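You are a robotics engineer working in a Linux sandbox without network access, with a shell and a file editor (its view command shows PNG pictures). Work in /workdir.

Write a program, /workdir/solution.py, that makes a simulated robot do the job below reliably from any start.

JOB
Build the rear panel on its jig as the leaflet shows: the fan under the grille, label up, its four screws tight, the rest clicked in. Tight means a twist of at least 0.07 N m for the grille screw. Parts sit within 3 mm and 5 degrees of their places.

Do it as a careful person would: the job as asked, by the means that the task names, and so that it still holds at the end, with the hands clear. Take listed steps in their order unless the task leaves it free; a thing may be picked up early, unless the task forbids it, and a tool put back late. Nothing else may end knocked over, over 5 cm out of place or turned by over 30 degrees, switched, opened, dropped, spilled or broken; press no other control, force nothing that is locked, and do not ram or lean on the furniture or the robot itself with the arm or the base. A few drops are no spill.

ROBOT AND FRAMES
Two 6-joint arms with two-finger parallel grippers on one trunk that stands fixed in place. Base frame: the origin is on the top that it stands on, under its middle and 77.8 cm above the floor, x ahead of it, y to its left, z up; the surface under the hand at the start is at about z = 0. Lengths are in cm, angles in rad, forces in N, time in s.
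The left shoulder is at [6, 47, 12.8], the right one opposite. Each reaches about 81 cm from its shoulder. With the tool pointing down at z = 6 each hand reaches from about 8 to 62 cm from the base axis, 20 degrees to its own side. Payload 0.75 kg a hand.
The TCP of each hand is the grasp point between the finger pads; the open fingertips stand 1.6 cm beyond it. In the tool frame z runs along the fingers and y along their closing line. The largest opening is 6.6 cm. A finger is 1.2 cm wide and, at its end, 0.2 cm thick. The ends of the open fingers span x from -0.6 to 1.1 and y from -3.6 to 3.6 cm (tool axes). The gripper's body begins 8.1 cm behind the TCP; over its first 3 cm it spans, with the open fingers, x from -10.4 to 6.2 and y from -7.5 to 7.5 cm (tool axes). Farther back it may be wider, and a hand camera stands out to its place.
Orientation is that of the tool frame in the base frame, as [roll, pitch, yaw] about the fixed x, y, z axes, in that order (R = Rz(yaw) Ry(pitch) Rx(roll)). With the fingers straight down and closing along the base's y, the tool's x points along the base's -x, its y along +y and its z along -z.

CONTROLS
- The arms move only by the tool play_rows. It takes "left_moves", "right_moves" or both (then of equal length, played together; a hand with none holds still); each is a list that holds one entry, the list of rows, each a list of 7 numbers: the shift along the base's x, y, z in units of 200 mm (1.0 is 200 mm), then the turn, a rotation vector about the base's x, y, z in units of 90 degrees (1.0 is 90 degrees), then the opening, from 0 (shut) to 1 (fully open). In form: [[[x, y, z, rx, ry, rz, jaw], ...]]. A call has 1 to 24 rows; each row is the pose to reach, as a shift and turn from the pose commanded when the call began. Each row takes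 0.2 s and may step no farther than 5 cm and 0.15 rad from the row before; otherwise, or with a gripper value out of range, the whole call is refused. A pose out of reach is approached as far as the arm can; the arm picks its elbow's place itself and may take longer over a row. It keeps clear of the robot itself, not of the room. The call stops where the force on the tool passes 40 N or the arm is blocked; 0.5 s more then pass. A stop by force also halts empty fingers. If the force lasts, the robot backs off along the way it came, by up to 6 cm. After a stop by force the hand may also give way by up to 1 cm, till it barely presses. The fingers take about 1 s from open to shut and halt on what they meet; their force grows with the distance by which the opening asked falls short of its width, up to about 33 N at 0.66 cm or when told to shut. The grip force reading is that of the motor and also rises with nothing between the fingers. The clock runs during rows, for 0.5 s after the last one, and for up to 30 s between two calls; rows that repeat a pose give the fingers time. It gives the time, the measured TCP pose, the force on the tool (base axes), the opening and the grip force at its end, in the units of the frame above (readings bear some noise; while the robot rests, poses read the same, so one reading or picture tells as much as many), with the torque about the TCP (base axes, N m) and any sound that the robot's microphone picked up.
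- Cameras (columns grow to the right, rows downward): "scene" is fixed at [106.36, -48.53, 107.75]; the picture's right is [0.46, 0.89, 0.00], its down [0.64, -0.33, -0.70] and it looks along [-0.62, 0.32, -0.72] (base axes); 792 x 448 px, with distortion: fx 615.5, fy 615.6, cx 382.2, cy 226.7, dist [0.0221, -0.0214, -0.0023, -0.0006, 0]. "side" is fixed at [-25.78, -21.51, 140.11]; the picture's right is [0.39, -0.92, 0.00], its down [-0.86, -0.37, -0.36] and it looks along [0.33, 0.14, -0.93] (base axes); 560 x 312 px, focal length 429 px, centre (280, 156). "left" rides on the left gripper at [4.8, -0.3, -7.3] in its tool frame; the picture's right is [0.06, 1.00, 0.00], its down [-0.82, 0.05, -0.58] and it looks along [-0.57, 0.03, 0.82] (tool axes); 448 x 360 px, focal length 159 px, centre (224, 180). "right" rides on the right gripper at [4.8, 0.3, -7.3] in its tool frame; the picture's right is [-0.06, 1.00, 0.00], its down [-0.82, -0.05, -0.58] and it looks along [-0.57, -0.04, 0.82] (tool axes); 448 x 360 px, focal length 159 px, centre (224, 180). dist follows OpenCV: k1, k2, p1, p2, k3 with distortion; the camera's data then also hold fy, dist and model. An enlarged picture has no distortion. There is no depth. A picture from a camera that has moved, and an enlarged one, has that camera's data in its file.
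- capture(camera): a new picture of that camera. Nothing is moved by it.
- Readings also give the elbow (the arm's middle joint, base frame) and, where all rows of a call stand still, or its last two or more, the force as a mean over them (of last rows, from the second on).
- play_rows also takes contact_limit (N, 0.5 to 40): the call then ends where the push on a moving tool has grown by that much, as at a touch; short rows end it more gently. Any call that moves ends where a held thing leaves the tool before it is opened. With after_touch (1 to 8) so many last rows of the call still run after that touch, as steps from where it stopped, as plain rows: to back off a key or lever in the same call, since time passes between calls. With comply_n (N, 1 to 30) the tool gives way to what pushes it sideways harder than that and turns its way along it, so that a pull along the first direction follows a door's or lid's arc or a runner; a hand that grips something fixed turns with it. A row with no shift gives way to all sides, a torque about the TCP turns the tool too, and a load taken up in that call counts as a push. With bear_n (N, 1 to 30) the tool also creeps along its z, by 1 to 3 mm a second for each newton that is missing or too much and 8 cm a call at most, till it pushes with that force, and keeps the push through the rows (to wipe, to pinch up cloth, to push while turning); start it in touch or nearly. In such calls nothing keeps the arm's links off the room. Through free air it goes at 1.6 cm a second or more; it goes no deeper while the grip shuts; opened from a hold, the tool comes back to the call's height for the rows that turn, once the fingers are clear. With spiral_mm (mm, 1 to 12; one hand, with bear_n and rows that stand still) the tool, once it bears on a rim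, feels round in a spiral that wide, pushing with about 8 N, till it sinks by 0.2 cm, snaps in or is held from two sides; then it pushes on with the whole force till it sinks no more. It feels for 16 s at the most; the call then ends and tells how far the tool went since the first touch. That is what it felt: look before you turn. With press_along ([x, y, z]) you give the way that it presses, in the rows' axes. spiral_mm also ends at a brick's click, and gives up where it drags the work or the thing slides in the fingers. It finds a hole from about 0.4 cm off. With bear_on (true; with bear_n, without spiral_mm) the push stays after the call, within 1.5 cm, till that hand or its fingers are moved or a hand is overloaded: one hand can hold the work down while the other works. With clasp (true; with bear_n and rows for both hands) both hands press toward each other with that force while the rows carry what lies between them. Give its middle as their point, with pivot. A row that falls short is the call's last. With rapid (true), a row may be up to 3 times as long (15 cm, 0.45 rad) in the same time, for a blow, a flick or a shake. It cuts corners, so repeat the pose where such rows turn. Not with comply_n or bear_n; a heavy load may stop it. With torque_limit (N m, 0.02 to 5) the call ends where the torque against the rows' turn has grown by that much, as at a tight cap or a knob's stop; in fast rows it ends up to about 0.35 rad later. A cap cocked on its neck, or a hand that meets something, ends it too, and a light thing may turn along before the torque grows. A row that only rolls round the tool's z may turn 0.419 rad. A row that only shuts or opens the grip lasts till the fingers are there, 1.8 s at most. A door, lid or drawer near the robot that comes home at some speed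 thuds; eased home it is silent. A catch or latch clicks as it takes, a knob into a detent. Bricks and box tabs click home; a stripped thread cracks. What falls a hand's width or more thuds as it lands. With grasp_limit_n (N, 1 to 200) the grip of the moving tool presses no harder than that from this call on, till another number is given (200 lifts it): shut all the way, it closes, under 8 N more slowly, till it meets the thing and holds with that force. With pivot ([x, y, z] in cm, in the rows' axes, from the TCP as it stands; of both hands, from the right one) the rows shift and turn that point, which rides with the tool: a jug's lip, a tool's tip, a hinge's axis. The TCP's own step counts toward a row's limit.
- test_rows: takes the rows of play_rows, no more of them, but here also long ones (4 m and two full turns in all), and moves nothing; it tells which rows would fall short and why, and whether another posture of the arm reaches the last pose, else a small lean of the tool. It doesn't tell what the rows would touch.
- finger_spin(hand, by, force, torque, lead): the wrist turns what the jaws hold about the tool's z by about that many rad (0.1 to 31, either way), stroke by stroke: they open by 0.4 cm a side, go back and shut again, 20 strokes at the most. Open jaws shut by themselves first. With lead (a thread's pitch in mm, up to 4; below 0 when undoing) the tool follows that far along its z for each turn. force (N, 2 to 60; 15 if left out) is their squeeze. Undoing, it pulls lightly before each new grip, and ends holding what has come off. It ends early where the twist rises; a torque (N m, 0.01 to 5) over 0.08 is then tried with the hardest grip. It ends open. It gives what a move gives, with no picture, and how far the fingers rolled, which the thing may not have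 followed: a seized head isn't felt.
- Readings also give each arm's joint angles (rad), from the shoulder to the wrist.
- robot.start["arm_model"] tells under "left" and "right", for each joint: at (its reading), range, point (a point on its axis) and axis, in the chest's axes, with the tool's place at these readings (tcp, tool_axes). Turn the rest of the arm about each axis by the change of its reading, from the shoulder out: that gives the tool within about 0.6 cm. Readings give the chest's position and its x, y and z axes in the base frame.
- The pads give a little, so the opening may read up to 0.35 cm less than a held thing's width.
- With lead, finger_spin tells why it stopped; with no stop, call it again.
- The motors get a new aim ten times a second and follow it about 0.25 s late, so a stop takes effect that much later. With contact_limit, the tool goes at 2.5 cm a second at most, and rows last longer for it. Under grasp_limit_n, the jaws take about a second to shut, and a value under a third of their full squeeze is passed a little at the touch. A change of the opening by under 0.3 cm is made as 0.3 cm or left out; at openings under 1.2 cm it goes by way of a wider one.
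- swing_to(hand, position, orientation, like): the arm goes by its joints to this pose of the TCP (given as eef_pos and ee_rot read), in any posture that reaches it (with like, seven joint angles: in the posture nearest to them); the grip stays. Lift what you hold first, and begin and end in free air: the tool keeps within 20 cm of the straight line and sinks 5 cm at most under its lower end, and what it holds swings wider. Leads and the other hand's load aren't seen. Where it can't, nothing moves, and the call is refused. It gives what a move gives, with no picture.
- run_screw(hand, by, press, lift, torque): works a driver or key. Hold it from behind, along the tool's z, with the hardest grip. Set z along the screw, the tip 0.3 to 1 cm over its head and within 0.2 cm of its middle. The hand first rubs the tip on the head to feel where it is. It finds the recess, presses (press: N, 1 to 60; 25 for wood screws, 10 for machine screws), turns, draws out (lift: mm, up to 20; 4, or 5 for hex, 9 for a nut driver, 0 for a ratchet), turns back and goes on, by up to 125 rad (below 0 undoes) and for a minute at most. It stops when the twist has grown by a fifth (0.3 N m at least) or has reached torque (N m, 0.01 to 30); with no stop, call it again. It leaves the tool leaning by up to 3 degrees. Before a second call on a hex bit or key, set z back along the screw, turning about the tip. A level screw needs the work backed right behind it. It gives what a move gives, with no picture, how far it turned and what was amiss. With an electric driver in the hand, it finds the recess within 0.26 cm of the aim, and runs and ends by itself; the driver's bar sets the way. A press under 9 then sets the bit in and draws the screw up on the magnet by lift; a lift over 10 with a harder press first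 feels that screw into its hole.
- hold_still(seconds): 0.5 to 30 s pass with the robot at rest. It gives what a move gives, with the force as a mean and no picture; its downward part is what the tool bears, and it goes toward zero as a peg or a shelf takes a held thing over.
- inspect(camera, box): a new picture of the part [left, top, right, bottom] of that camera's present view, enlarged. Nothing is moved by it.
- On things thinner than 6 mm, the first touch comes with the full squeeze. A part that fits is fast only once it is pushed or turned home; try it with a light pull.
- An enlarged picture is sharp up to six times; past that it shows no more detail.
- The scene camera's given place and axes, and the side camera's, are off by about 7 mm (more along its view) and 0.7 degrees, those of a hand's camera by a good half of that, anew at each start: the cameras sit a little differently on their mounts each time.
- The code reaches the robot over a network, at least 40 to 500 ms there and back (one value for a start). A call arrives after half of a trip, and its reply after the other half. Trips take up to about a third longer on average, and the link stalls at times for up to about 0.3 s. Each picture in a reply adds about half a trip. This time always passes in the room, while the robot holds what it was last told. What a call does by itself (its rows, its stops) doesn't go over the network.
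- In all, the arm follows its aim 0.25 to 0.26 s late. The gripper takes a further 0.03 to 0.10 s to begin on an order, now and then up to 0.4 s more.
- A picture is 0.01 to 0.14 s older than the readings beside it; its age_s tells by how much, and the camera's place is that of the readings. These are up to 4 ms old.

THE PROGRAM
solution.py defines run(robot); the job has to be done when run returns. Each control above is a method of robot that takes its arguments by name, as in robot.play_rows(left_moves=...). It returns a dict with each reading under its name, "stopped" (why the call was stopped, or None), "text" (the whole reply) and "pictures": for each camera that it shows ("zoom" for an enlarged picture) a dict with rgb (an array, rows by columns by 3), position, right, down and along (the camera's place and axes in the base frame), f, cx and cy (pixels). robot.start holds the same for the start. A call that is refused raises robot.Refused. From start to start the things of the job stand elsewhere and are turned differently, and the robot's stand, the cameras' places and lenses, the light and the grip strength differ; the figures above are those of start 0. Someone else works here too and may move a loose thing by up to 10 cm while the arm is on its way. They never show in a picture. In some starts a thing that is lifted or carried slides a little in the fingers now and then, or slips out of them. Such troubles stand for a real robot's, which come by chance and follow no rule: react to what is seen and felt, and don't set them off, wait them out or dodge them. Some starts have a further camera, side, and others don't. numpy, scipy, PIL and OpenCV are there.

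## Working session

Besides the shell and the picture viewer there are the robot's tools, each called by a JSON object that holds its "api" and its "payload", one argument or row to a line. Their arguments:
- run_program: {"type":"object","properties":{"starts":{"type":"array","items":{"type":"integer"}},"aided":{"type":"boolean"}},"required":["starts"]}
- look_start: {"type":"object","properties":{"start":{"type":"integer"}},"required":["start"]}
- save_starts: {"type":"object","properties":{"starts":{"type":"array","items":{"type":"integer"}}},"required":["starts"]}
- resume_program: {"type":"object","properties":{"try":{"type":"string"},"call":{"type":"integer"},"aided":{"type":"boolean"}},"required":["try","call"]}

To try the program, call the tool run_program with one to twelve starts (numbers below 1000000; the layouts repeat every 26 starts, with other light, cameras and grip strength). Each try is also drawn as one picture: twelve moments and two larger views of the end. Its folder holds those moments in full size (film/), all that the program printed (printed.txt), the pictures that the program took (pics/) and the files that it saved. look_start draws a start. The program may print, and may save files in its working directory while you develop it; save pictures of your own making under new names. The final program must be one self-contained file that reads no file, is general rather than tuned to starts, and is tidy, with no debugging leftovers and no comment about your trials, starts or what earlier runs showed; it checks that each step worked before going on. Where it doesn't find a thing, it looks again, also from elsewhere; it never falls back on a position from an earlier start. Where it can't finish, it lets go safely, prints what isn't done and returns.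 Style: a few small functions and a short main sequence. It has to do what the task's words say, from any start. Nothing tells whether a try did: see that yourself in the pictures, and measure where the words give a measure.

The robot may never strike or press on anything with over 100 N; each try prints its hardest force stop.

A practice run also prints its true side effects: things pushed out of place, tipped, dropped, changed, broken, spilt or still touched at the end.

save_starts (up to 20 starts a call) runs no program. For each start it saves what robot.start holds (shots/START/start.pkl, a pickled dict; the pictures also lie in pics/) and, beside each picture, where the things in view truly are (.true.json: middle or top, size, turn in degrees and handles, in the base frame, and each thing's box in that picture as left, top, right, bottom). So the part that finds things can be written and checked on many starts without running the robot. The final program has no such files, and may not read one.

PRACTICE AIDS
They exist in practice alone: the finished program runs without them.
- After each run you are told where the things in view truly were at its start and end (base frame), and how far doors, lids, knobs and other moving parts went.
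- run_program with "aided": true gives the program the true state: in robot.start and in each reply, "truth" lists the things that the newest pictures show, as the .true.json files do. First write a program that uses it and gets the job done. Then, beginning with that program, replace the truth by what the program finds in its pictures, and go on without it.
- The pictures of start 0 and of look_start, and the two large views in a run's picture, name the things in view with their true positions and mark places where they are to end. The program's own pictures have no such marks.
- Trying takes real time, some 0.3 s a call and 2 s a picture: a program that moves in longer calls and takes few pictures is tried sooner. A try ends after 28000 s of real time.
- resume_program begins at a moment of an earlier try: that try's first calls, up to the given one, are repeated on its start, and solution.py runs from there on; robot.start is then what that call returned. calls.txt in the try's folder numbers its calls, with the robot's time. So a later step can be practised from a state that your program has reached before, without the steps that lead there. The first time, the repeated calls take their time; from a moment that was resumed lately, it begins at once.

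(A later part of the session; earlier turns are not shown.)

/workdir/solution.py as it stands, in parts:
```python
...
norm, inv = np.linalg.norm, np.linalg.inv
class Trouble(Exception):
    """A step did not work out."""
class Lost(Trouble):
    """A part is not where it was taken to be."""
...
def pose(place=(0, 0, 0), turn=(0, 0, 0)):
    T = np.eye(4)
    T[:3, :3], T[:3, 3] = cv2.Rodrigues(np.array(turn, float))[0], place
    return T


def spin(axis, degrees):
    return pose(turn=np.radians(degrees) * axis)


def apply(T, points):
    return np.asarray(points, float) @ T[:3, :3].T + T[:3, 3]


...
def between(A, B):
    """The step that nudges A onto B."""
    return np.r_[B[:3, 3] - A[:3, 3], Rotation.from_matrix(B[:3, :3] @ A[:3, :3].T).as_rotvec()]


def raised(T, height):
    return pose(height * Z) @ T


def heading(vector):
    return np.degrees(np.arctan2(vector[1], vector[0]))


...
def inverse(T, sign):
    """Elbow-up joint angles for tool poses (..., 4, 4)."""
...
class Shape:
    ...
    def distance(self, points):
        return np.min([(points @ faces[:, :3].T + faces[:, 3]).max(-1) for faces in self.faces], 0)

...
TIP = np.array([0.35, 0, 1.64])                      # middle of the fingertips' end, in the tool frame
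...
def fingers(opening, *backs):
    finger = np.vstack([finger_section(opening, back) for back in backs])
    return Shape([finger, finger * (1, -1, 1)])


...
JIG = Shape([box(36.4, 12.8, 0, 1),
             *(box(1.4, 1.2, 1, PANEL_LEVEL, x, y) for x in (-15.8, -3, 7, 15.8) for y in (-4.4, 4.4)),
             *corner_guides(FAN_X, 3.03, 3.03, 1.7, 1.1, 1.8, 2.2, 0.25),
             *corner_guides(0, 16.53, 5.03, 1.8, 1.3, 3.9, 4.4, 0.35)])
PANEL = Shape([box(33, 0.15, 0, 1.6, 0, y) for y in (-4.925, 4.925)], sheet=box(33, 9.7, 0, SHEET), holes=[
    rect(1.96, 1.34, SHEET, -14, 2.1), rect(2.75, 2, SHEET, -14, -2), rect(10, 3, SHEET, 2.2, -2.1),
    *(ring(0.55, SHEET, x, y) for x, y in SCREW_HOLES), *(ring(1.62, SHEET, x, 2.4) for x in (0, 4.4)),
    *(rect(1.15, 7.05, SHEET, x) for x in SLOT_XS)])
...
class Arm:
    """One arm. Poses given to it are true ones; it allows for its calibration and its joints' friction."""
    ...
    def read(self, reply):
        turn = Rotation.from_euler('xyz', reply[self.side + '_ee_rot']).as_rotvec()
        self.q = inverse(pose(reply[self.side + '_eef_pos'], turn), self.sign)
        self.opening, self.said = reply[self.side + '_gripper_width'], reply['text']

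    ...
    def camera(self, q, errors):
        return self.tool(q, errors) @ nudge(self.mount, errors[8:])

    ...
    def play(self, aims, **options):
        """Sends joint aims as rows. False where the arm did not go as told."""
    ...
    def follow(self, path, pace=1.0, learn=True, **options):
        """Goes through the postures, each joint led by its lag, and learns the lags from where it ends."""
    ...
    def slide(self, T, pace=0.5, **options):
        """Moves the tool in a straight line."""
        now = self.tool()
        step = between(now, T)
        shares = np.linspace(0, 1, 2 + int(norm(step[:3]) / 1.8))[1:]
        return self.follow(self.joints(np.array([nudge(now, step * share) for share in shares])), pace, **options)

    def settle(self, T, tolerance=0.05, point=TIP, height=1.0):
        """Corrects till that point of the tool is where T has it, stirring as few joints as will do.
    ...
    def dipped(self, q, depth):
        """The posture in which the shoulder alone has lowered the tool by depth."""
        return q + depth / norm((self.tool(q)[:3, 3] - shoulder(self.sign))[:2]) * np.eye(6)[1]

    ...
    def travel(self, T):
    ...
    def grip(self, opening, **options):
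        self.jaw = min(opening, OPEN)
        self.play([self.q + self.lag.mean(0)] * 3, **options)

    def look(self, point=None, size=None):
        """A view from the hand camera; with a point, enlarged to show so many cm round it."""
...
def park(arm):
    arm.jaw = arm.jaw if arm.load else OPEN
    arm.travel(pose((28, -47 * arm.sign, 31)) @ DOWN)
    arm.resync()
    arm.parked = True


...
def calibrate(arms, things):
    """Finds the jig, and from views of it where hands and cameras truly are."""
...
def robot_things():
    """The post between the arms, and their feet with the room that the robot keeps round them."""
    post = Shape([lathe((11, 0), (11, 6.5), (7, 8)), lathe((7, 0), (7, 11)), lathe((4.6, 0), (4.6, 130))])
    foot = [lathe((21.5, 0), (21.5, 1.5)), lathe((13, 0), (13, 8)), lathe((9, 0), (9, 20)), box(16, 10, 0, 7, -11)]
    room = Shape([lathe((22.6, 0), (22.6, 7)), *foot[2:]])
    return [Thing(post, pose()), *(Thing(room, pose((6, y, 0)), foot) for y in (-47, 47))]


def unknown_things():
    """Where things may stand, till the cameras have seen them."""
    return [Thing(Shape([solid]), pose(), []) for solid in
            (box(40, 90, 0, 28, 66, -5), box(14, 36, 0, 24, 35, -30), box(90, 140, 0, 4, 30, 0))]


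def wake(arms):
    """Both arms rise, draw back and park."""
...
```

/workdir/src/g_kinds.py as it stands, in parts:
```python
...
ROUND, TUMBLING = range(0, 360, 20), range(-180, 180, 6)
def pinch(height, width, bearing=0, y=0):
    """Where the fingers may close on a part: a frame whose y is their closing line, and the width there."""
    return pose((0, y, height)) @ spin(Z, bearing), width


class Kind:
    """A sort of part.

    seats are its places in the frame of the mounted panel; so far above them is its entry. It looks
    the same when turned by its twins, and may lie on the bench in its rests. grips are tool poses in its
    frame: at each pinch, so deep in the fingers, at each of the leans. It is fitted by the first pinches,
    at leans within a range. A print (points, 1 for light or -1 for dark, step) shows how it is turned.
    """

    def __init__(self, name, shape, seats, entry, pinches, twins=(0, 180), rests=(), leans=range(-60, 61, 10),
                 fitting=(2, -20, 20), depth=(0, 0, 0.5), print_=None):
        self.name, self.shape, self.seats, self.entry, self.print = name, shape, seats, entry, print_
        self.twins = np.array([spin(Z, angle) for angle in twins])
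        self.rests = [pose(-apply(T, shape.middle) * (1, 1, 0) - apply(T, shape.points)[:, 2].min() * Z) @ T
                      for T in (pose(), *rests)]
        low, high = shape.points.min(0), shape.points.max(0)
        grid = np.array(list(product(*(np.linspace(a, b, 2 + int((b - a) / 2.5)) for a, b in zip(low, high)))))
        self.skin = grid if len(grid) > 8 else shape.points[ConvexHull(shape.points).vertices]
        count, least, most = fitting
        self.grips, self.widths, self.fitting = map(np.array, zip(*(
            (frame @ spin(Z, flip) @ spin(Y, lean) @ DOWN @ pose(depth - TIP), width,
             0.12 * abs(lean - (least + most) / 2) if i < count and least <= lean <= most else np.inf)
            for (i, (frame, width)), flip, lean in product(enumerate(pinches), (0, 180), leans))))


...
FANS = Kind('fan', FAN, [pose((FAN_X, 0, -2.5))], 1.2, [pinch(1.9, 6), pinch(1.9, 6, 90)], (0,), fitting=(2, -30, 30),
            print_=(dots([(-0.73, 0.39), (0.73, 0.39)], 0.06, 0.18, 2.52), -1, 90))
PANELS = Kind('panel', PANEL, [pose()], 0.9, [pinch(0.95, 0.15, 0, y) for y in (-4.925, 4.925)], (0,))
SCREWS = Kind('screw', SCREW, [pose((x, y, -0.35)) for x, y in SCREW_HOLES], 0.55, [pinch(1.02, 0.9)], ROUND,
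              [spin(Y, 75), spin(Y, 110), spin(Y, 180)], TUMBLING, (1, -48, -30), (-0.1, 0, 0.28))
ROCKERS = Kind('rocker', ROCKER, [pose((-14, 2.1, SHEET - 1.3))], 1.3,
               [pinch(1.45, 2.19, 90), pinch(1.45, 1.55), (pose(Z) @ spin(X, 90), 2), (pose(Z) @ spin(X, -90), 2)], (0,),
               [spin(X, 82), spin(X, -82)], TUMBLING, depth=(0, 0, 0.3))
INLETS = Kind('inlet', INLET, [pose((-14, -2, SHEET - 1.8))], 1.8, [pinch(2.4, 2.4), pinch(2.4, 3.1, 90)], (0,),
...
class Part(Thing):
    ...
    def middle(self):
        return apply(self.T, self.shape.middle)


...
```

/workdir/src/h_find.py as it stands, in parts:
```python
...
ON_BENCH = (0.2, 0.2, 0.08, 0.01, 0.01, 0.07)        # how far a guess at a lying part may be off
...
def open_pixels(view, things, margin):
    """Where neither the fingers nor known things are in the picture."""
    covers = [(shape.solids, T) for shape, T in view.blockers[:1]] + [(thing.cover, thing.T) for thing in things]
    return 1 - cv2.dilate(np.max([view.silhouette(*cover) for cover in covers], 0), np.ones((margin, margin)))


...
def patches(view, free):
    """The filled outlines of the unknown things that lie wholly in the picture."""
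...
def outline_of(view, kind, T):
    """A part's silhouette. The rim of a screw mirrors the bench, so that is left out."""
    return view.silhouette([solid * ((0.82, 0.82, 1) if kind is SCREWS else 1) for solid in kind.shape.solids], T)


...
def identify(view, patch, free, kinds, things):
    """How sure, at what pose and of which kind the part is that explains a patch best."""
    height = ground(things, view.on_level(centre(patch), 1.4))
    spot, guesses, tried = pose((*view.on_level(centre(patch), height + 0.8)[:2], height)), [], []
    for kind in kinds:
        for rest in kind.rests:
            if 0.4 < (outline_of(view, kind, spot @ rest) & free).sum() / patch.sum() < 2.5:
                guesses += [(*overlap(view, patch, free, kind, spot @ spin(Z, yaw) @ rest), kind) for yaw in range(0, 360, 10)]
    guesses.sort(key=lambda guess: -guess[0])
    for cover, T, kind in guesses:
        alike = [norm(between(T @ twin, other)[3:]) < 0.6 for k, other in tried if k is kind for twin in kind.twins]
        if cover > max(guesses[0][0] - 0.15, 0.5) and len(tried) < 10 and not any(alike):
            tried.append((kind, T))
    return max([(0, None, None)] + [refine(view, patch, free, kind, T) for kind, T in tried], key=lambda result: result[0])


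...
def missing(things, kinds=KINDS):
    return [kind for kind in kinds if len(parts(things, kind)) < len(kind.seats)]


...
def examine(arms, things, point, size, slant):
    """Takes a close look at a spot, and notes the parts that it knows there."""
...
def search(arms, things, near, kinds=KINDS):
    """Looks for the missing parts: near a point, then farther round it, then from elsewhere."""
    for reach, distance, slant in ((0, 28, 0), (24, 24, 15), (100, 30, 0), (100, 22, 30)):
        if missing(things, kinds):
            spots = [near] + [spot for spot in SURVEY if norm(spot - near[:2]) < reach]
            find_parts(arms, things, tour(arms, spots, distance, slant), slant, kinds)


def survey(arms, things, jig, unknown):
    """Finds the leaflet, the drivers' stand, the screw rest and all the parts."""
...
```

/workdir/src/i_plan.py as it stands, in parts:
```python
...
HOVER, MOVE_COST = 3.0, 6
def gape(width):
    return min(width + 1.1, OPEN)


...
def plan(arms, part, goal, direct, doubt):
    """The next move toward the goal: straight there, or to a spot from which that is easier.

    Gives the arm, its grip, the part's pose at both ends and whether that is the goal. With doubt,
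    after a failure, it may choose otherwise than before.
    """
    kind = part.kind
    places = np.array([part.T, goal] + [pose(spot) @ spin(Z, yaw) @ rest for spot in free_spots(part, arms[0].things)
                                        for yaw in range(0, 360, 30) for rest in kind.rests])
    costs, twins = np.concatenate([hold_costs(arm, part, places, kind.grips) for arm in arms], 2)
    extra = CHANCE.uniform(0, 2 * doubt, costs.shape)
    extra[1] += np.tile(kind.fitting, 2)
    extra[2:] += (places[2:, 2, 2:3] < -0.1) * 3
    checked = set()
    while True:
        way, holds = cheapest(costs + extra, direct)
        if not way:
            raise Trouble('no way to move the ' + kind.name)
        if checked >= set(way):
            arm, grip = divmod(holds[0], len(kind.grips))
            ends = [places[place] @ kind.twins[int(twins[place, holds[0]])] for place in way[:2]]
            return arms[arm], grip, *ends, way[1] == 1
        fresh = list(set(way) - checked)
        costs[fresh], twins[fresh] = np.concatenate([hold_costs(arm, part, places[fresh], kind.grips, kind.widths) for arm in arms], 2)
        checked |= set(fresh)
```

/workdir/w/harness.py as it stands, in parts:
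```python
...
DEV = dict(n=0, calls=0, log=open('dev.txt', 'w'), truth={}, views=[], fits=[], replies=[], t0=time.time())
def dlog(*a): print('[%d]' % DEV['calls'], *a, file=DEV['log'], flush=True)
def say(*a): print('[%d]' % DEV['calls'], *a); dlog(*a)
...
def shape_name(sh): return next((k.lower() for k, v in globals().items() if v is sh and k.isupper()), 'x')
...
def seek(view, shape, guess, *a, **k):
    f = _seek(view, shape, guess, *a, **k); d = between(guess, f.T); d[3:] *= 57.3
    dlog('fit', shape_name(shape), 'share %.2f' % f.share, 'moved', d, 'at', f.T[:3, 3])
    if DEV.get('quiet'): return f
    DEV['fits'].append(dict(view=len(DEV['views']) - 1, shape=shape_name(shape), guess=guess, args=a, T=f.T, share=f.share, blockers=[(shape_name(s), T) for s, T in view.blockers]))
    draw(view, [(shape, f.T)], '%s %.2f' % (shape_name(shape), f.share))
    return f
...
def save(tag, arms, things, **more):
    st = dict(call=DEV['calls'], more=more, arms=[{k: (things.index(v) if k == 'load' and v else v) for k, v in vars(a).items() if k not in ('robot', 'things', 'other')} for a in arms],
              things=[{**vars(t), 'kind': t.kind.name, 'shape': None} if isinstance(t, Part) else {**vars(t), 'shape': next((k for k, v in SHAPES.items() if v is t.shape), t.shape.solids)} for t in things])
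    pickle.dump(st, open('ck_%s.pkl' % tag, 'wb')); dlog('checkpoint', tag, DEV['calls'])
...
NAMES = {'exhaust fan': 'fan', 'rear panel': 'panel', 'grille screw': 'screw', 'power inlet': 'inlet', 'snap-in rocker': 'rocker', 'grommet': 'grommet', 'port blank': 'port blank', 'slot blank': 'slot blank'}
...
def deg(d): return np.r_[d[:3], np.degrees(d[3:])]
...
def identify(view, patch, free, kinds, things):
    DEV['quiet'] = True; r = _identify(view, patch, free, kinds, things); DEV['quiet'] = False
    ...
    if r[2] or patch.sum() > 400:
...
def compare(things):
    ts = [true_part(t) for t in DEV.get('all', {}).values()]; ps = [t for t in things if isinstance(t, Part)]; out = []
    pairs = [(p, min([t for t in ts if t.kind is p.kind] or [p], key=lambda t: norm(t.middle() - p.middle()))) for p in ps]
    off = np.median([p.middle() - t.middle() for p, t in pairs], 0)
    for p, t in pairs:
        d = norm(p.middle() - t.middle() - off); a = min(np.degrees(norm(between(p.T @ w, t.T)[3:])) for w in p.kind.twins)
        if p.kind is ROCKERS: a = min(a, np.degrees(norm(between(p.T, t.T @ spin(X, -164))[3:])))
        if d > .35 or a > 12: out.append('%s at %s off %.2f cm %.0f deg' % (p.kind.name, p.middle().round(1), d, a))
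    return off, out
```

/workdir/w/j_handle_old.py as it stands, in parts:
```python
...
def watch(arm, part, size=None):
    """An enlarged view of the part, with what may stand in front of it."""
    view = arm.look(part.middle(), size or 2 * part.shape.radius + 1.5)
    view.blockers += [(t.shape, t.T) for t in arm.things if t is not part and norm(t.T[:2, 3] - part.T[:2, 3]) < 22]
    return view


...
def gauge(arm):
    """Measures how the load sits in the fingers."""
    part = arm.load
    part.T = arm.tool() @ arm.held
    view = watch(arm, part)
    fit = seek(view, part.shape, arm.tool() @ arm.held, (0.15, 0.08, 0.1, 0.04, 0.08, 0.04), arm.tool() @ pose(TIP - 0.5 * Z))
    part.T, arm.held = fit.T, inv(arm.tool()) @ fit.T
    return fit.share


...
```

```bash
cd /workdir && python - <<'E'
import re
p='src/g_kinds.py'; s=open(p).read()
s=s.replace('''    the same when turned by its twins, and may lie on the bench in its rests. grips are tool poses in its
    frame: at each pinch, so deep in the fingers, at each of the leans. It is fitted by the first pinches,
    at leans within a range. A print (points, 1 for light or -1 for dark, step) shows how it is turned.
''','''    the same when turned by its twins. It lies on the bench in one of its rests, and may also be let go
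    in its drops. grips are tool poses in its frame: at each pinch, so deep in the fingers, at each of the
    leans. It is fitted by the first pinches, at leans within a range. A print (points, 1 for light or
    -1 for dark, step) shows how it is turned.
''')
s=s.replace('''twins=(0, 180), rests=(), leans=range(-60, 61, 10),
                 fitting=(2, -20, 20), depth=(0, 0, 0.5), print_=None):''','''twins=(0, 180), rests=(pose(),), drops=(),
                 leans=range(-60, 61, 10), fitting=(2, -20, 20), depth=(0, 0, 0.5), print_=None):''')
s=s.replace('''        self.rests = [pose(-apply(T, shape.middle) * (1, 1, 0) - apply(T, shape.points)[:, 2].min() * Z) @ T
                      for T in (pose(), *rests)]
''','''        self.rests, self.drops = ([pose(-apply(T, shape.middle) * (1, 1, 0) - apply(T, shape.points)[:, 2].min() * Z) @ T
                                   for T in poses] for poses in (rests, drops))
''')
s=s.replace('''[spin(Y, 75), spin(Y, 110), spin(Y, 180)], TUMBLING''','''[spin(Y, 75), spin(Y, 180)], [spin(Y, 110)], TUMBLING''')
s=s.replace('''               [pinch(1.45, 2.19, 90), pinch(1.45, 1.55), (pose(Z) @ spin(X, 90), 2), (pose(Z) @ spin(X, -90), 2)], (0,),
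               [spin(X, 82), spin(X, -82)], TUMBLING, depth=(0, 0, 0.3))''','''               [pinch(1.95, 1.1), pinch(1.45, 2.19, 90), pinch(1.45, 1.55), *((pose(Z) @ spin(X, a), 2) for a in (90, -90))],
               (0,), [pose(), spin(X, 82), spin(X, -82)], (), TUMBLING, (1, -12, 12), (0, 0, 0.3))''')
open(p,'w').write(s)
p='src/i_plan.py'; s=open(p).read()
s=s.replace("for rest in kind.rests])","for rest in kind.rests + kind.drops])")
open(p,'w').write(s)
p='src/h_find.py'; s=open(p).read()
s=s.replace('''            if 0.4 < (outline_of(view, kind, spot @ rest) & free).sum() / patch.sum() < 2.5:
''','''            drawn = outline_of(view, kind, spot @ rest)
            if max(0.4 * patch.sum(), 0.6 * drawn.sum()) < (drawn & free).sum() < 2.5 * patch.sum():
''')
open(p,'w').write(s)
E
cat > src/j_handle.py <<'E'


# ---------------------------------------------------------------- picking up and setting down

IN_HAND = np.array([0.15, 0.08, 0.1, 0.04, 0.1, 0.04])         # how far a part may shift as it is pinched
CLOSE_BY = (0.1, 0.1, 0.03, 0.005, 0.005, 0.005)               # how far the calibration may be off


def watch(arm, part, margin=1.5):
    """An enlarged view of the part, with what may stand in front of it."""
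    view = arm.look(part.middle(), 2 * part.shape.radius + margin)
    view.blockers += [(thing.shape, thing.T) for thing in arm.things if thing is not part
                      and thing.shape.distance(apply(inv(thing.T), part.middle())) < part.shape.radius + 5]
    return view


def locate(arm, part):
    """Measures afresh where a loose part lies."""
    view = watch(arm, part, 3)
    if part.kind is SCREWS:
        free = open_pixels(view, [thing for thing in arm.things if thing is not part], 5)
        near = [patch for patch in patches(view, free) if (patch & outline_of(view, SCREWS, part.T)).any()]
        sure, T, _ = identify(view, max(near, key=np.sum), free, [SCREWS], arm.things) if near else (0, None, None)
    else:
        fit = seek(view, part.shape, part.T, ON_BENCH)
        sure, T = fit.share, fit.T
    if sure < 0.55:
        raise Lost(part)
    part.T = min(T @ part.kind.twins, key=lambda twin: norm(between(twin, part.T)[3:]))


def gauge(arm):
    """Measures how the load sits in the fingers."""
    part, tool = arm.load, arm.tool()
    view = watch(arm, part)
    for doubt in (1, 3):
        fit = seek(view, part.shape, tool @ arm.held, doubt * IN_HAND, tool @ pose(TIP - 0.5 * Z))
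        if fit.share > 0.4:
            part.T, arm.held = fit.T, inv(tool) @ fit.T
            return
    raise Trouble('the %s sits askew in the fingers' % part.kind.name)


def back_off(arm):
    arm.slide(arm.tool() @ pose(-HOVER * Z), learn=False)


def pick(arm, part, grip, width):
    arm.jaw = gape(width)
    arm.travel(part.T @ grip @ pose(-HOVER * Z))
    locate(arm, part)
    hold = part.T @ grip
    lowest = apply(hold, fingers(arm.jaw, 0, 1).points)[:, 2].min()
    hold = raised(hold, max(apply(part.T, part.shape.points)[:, 2].min() + 0.05 - lowest, 0))
    arm.settle(hold @ pose(-1.5 * Z), 0.1)
    arm.slide(hold, 0.2, learn=False)
    arm.settle(hold, 0.08)
    arm.grip(0)
    if not max(width - 0.45, width / 2) < arm.opening < width + 0.2:
        arm.grip(gape(width))
        back_off(arm)
        raise Lost(part)
    arm.load, arm.held, arm.pinch = part, inv(arm.tool()) @ part.T, arm.opening
    arm.slide(raised(arm.tool(), HOVER))
    gauge(arm)


def hold_at(arm, T, tolerance):
    arm.settle(T @ inv(arm.held), tolerance, arm.held[:3, 3])


def let_go(arm):
    arm.load = None
    arm.grip(gape(arm.pinch))
    back_off(arm)


def set_down(arm, T):
    arm.travel(raised(T, HOVER) @ inv(arm.held))
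    gauge(arm)
    hold_at(arm, raised(T, 0.5), 0.15)
    arm.slide(T @ inv(arm.held), 0.2, learn=False)
    let_go(arm)


def find_again(arms, part):
    """Forgets where the part was, and looks for it, there first."""
    things = arms[0].things
    things.remove(part)
    if part.kind is not PANELS:
        examine(arms, things, part.middle() * (1, 1, 0), 2 * part.shape.radius + 2, 0)
    search(arms, things, part.middle(), [part.kind])


def move(arms, part, seat, direct, doubt):
    """Takes the part up. Gives the arm that holds it if the seat is next, else sets it down nearer."""
    arm, grip, part.T, target, final = plan(arms, part, seat, direct, doubt)
    pick(arm, part, part.kind.grips[grip], part.kind.widths[grip])
    if final:
        return arm, target
    set_down(arm, target)
    find_again(arms, part)
    return None, None


# ---------------------------------------------------------------- fitting

def sighted(arm, seat, size):
    """The seat as this arm's camera sees it from where it is, going by the panel or the jig round it."""
    base = [thing for thing in arm.things if thing.shape is JIG or thing.shape is PANEL and thing.home][-1]
    view = arm.look(seat[:3, 3], size)
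    view.blockers += [(thing.shape, thing.T) for thing in arm.things if isinstance(thing, Part) and thing is not base
                      and (thing is arm.load or thing.home and thing.kind is not FANS)]
    fit = seek(view, base.shape, base.T, CLOSE_BY, pose(seat[:3, 3]))
    return fit.T @ inv(base.T) @ seat if fit.share > 0.4 else seat


def height(arm, seat):
    """How far the load's foot is above the seat."""
    return (arm.tool() @ arm.held)[2, 3] - seat[2, 3]


def lay_in(arm, seat):
    hold_at(arm, raised(seat, arm.load.kind.entry + 0.4), 0.08)
    arm.slide(raised(seat, -0.1) @ inv(arm.held), 0.15, learn=False)
    return height(arm, seat) < 0.35


def click_in(arm, seat):
    hold_at(arm, raised(seat, arm.load.kind.entry + 0.25), 0.05)
    arm.play([inverse(arm.aim, arm.sign)] * 3, bear_n=25, spiral_mm=4, press_along=[0, 0, -1])
    return 'snap' in arm.said or height(arm, seat) < 0.2


def stand_in(arm, seat):
    hold_at(arm, raised(seat, SCREWS.entry + 0.15), 0.04)
    arm.follow([arm.dipped(arm.q, SCREWS.entry + 0.15)], learn=False)
    gauge(arm)
    return height(arm, seat) < SCREWS.entry - 0.2 and arm.load.T[2, 2] > 0.98


def fit_in(arm, seat):
    """Puts the load into its seat, lets go, and checks that it sits there."""
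    part, kind = arm.load, arm.load.kind
    enter = {FANS: lay_in, PANELS: lay_in, SCREWS: stand_in}.get(kind, click_in)
    seat = min(seat @ kind.twins, key=lambda twin: norm(between(twin @ inv(arm.held), seat @ inv(arm.held))[3:]))
    arm.travel(raised(seat, kind.entry + 2) @ inv(arm.held))
    for aside in (0, 0.12, -0.12, 0.24, -0.24):
        gauge(arm)
        hold_at(arm, raised(seat, kind.entry + 0.8), 0.15)
        gauge(arm)
        aim = sighted(arm, seat, 2 * part.shape.radius + 6)
        ahead = spin(Z, heading(seat[:3, 3] - arm.camera(arm.q, arm.errors)[:3, 3]))[:3, 0]
        if enter(arm, pose(aside * ahead) @ aim):
            break
        arm.slide(raised(arm.tool(), kind.entry + 0.8 - height(arm, seat)), learn=False)
    else:
        raise Trouble('the %s does not go in' % kind.name)
    let_go(arm)
    part.T = aim
    fit = seek(watch(arm, part), part.shape, aim, (0.05, 0.05, 0.15, 0.02, 0.02, 0.02))
    dlog('seated?', kind.name, fit.share, deg(between(aim, fit.T)))
    part.T, part.home = seat, True
E
cat > exp/s2.py <<'E'
def true_near(part):
    ts = [t for t in DEV['truth'] if NAMES.get(t['name']) == part.kind.name and 'yaw' in t]
    t = min(ts, key=lambda t: norm(t['centre'] - part.middle()), default=None)
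    return t and (t['centre'], t['yaw'], t['tilt'])
def experiment(robot):
    unknown = unknown_things(); things = robot_things() + unknown
    arms = [Arm(robot, side, things) for side in ('left', 'right')]; wake(arms)
    DEV['tag'] = 'cal'; jig = calibrate(arms, things); save('cal', arms, things)
    DEV['tag'] = 'survey'; survey(arms, things, jig, unknown)
    for a in arms: park(a)
    save('s', arms, things)
    say('missing', [k.name for k in missing(things)], compare(things), [(shape_name(t.shape)[:4], t.T[:2, 3].round(1), round(heading(t.T[:3, 0]))) for t in things[3:] if not isinstance(t, Part)])
E
python - <<'E'
p='/workdir/w/harness.py'; s=open(p).read()
s=s.replace("        if p.kind is ROCKERS: a =","        if p.kind is SCREWS: a = min(np.degrees(np.arccos(np.clip(p.T[:3, 2] @ (spin(Z, f) @ t.T)[:3, 2], -1, 1))) for f in (0, 90, 180, 270))\n        if p.kind is ROCKERS: a =")
open(p,'w').write(s)
E
./build.sh exp/s2.py && cd /tmp && python -c "exec(open('/workdir/solution.py').read())"
```

```text
1419 solution.py
```

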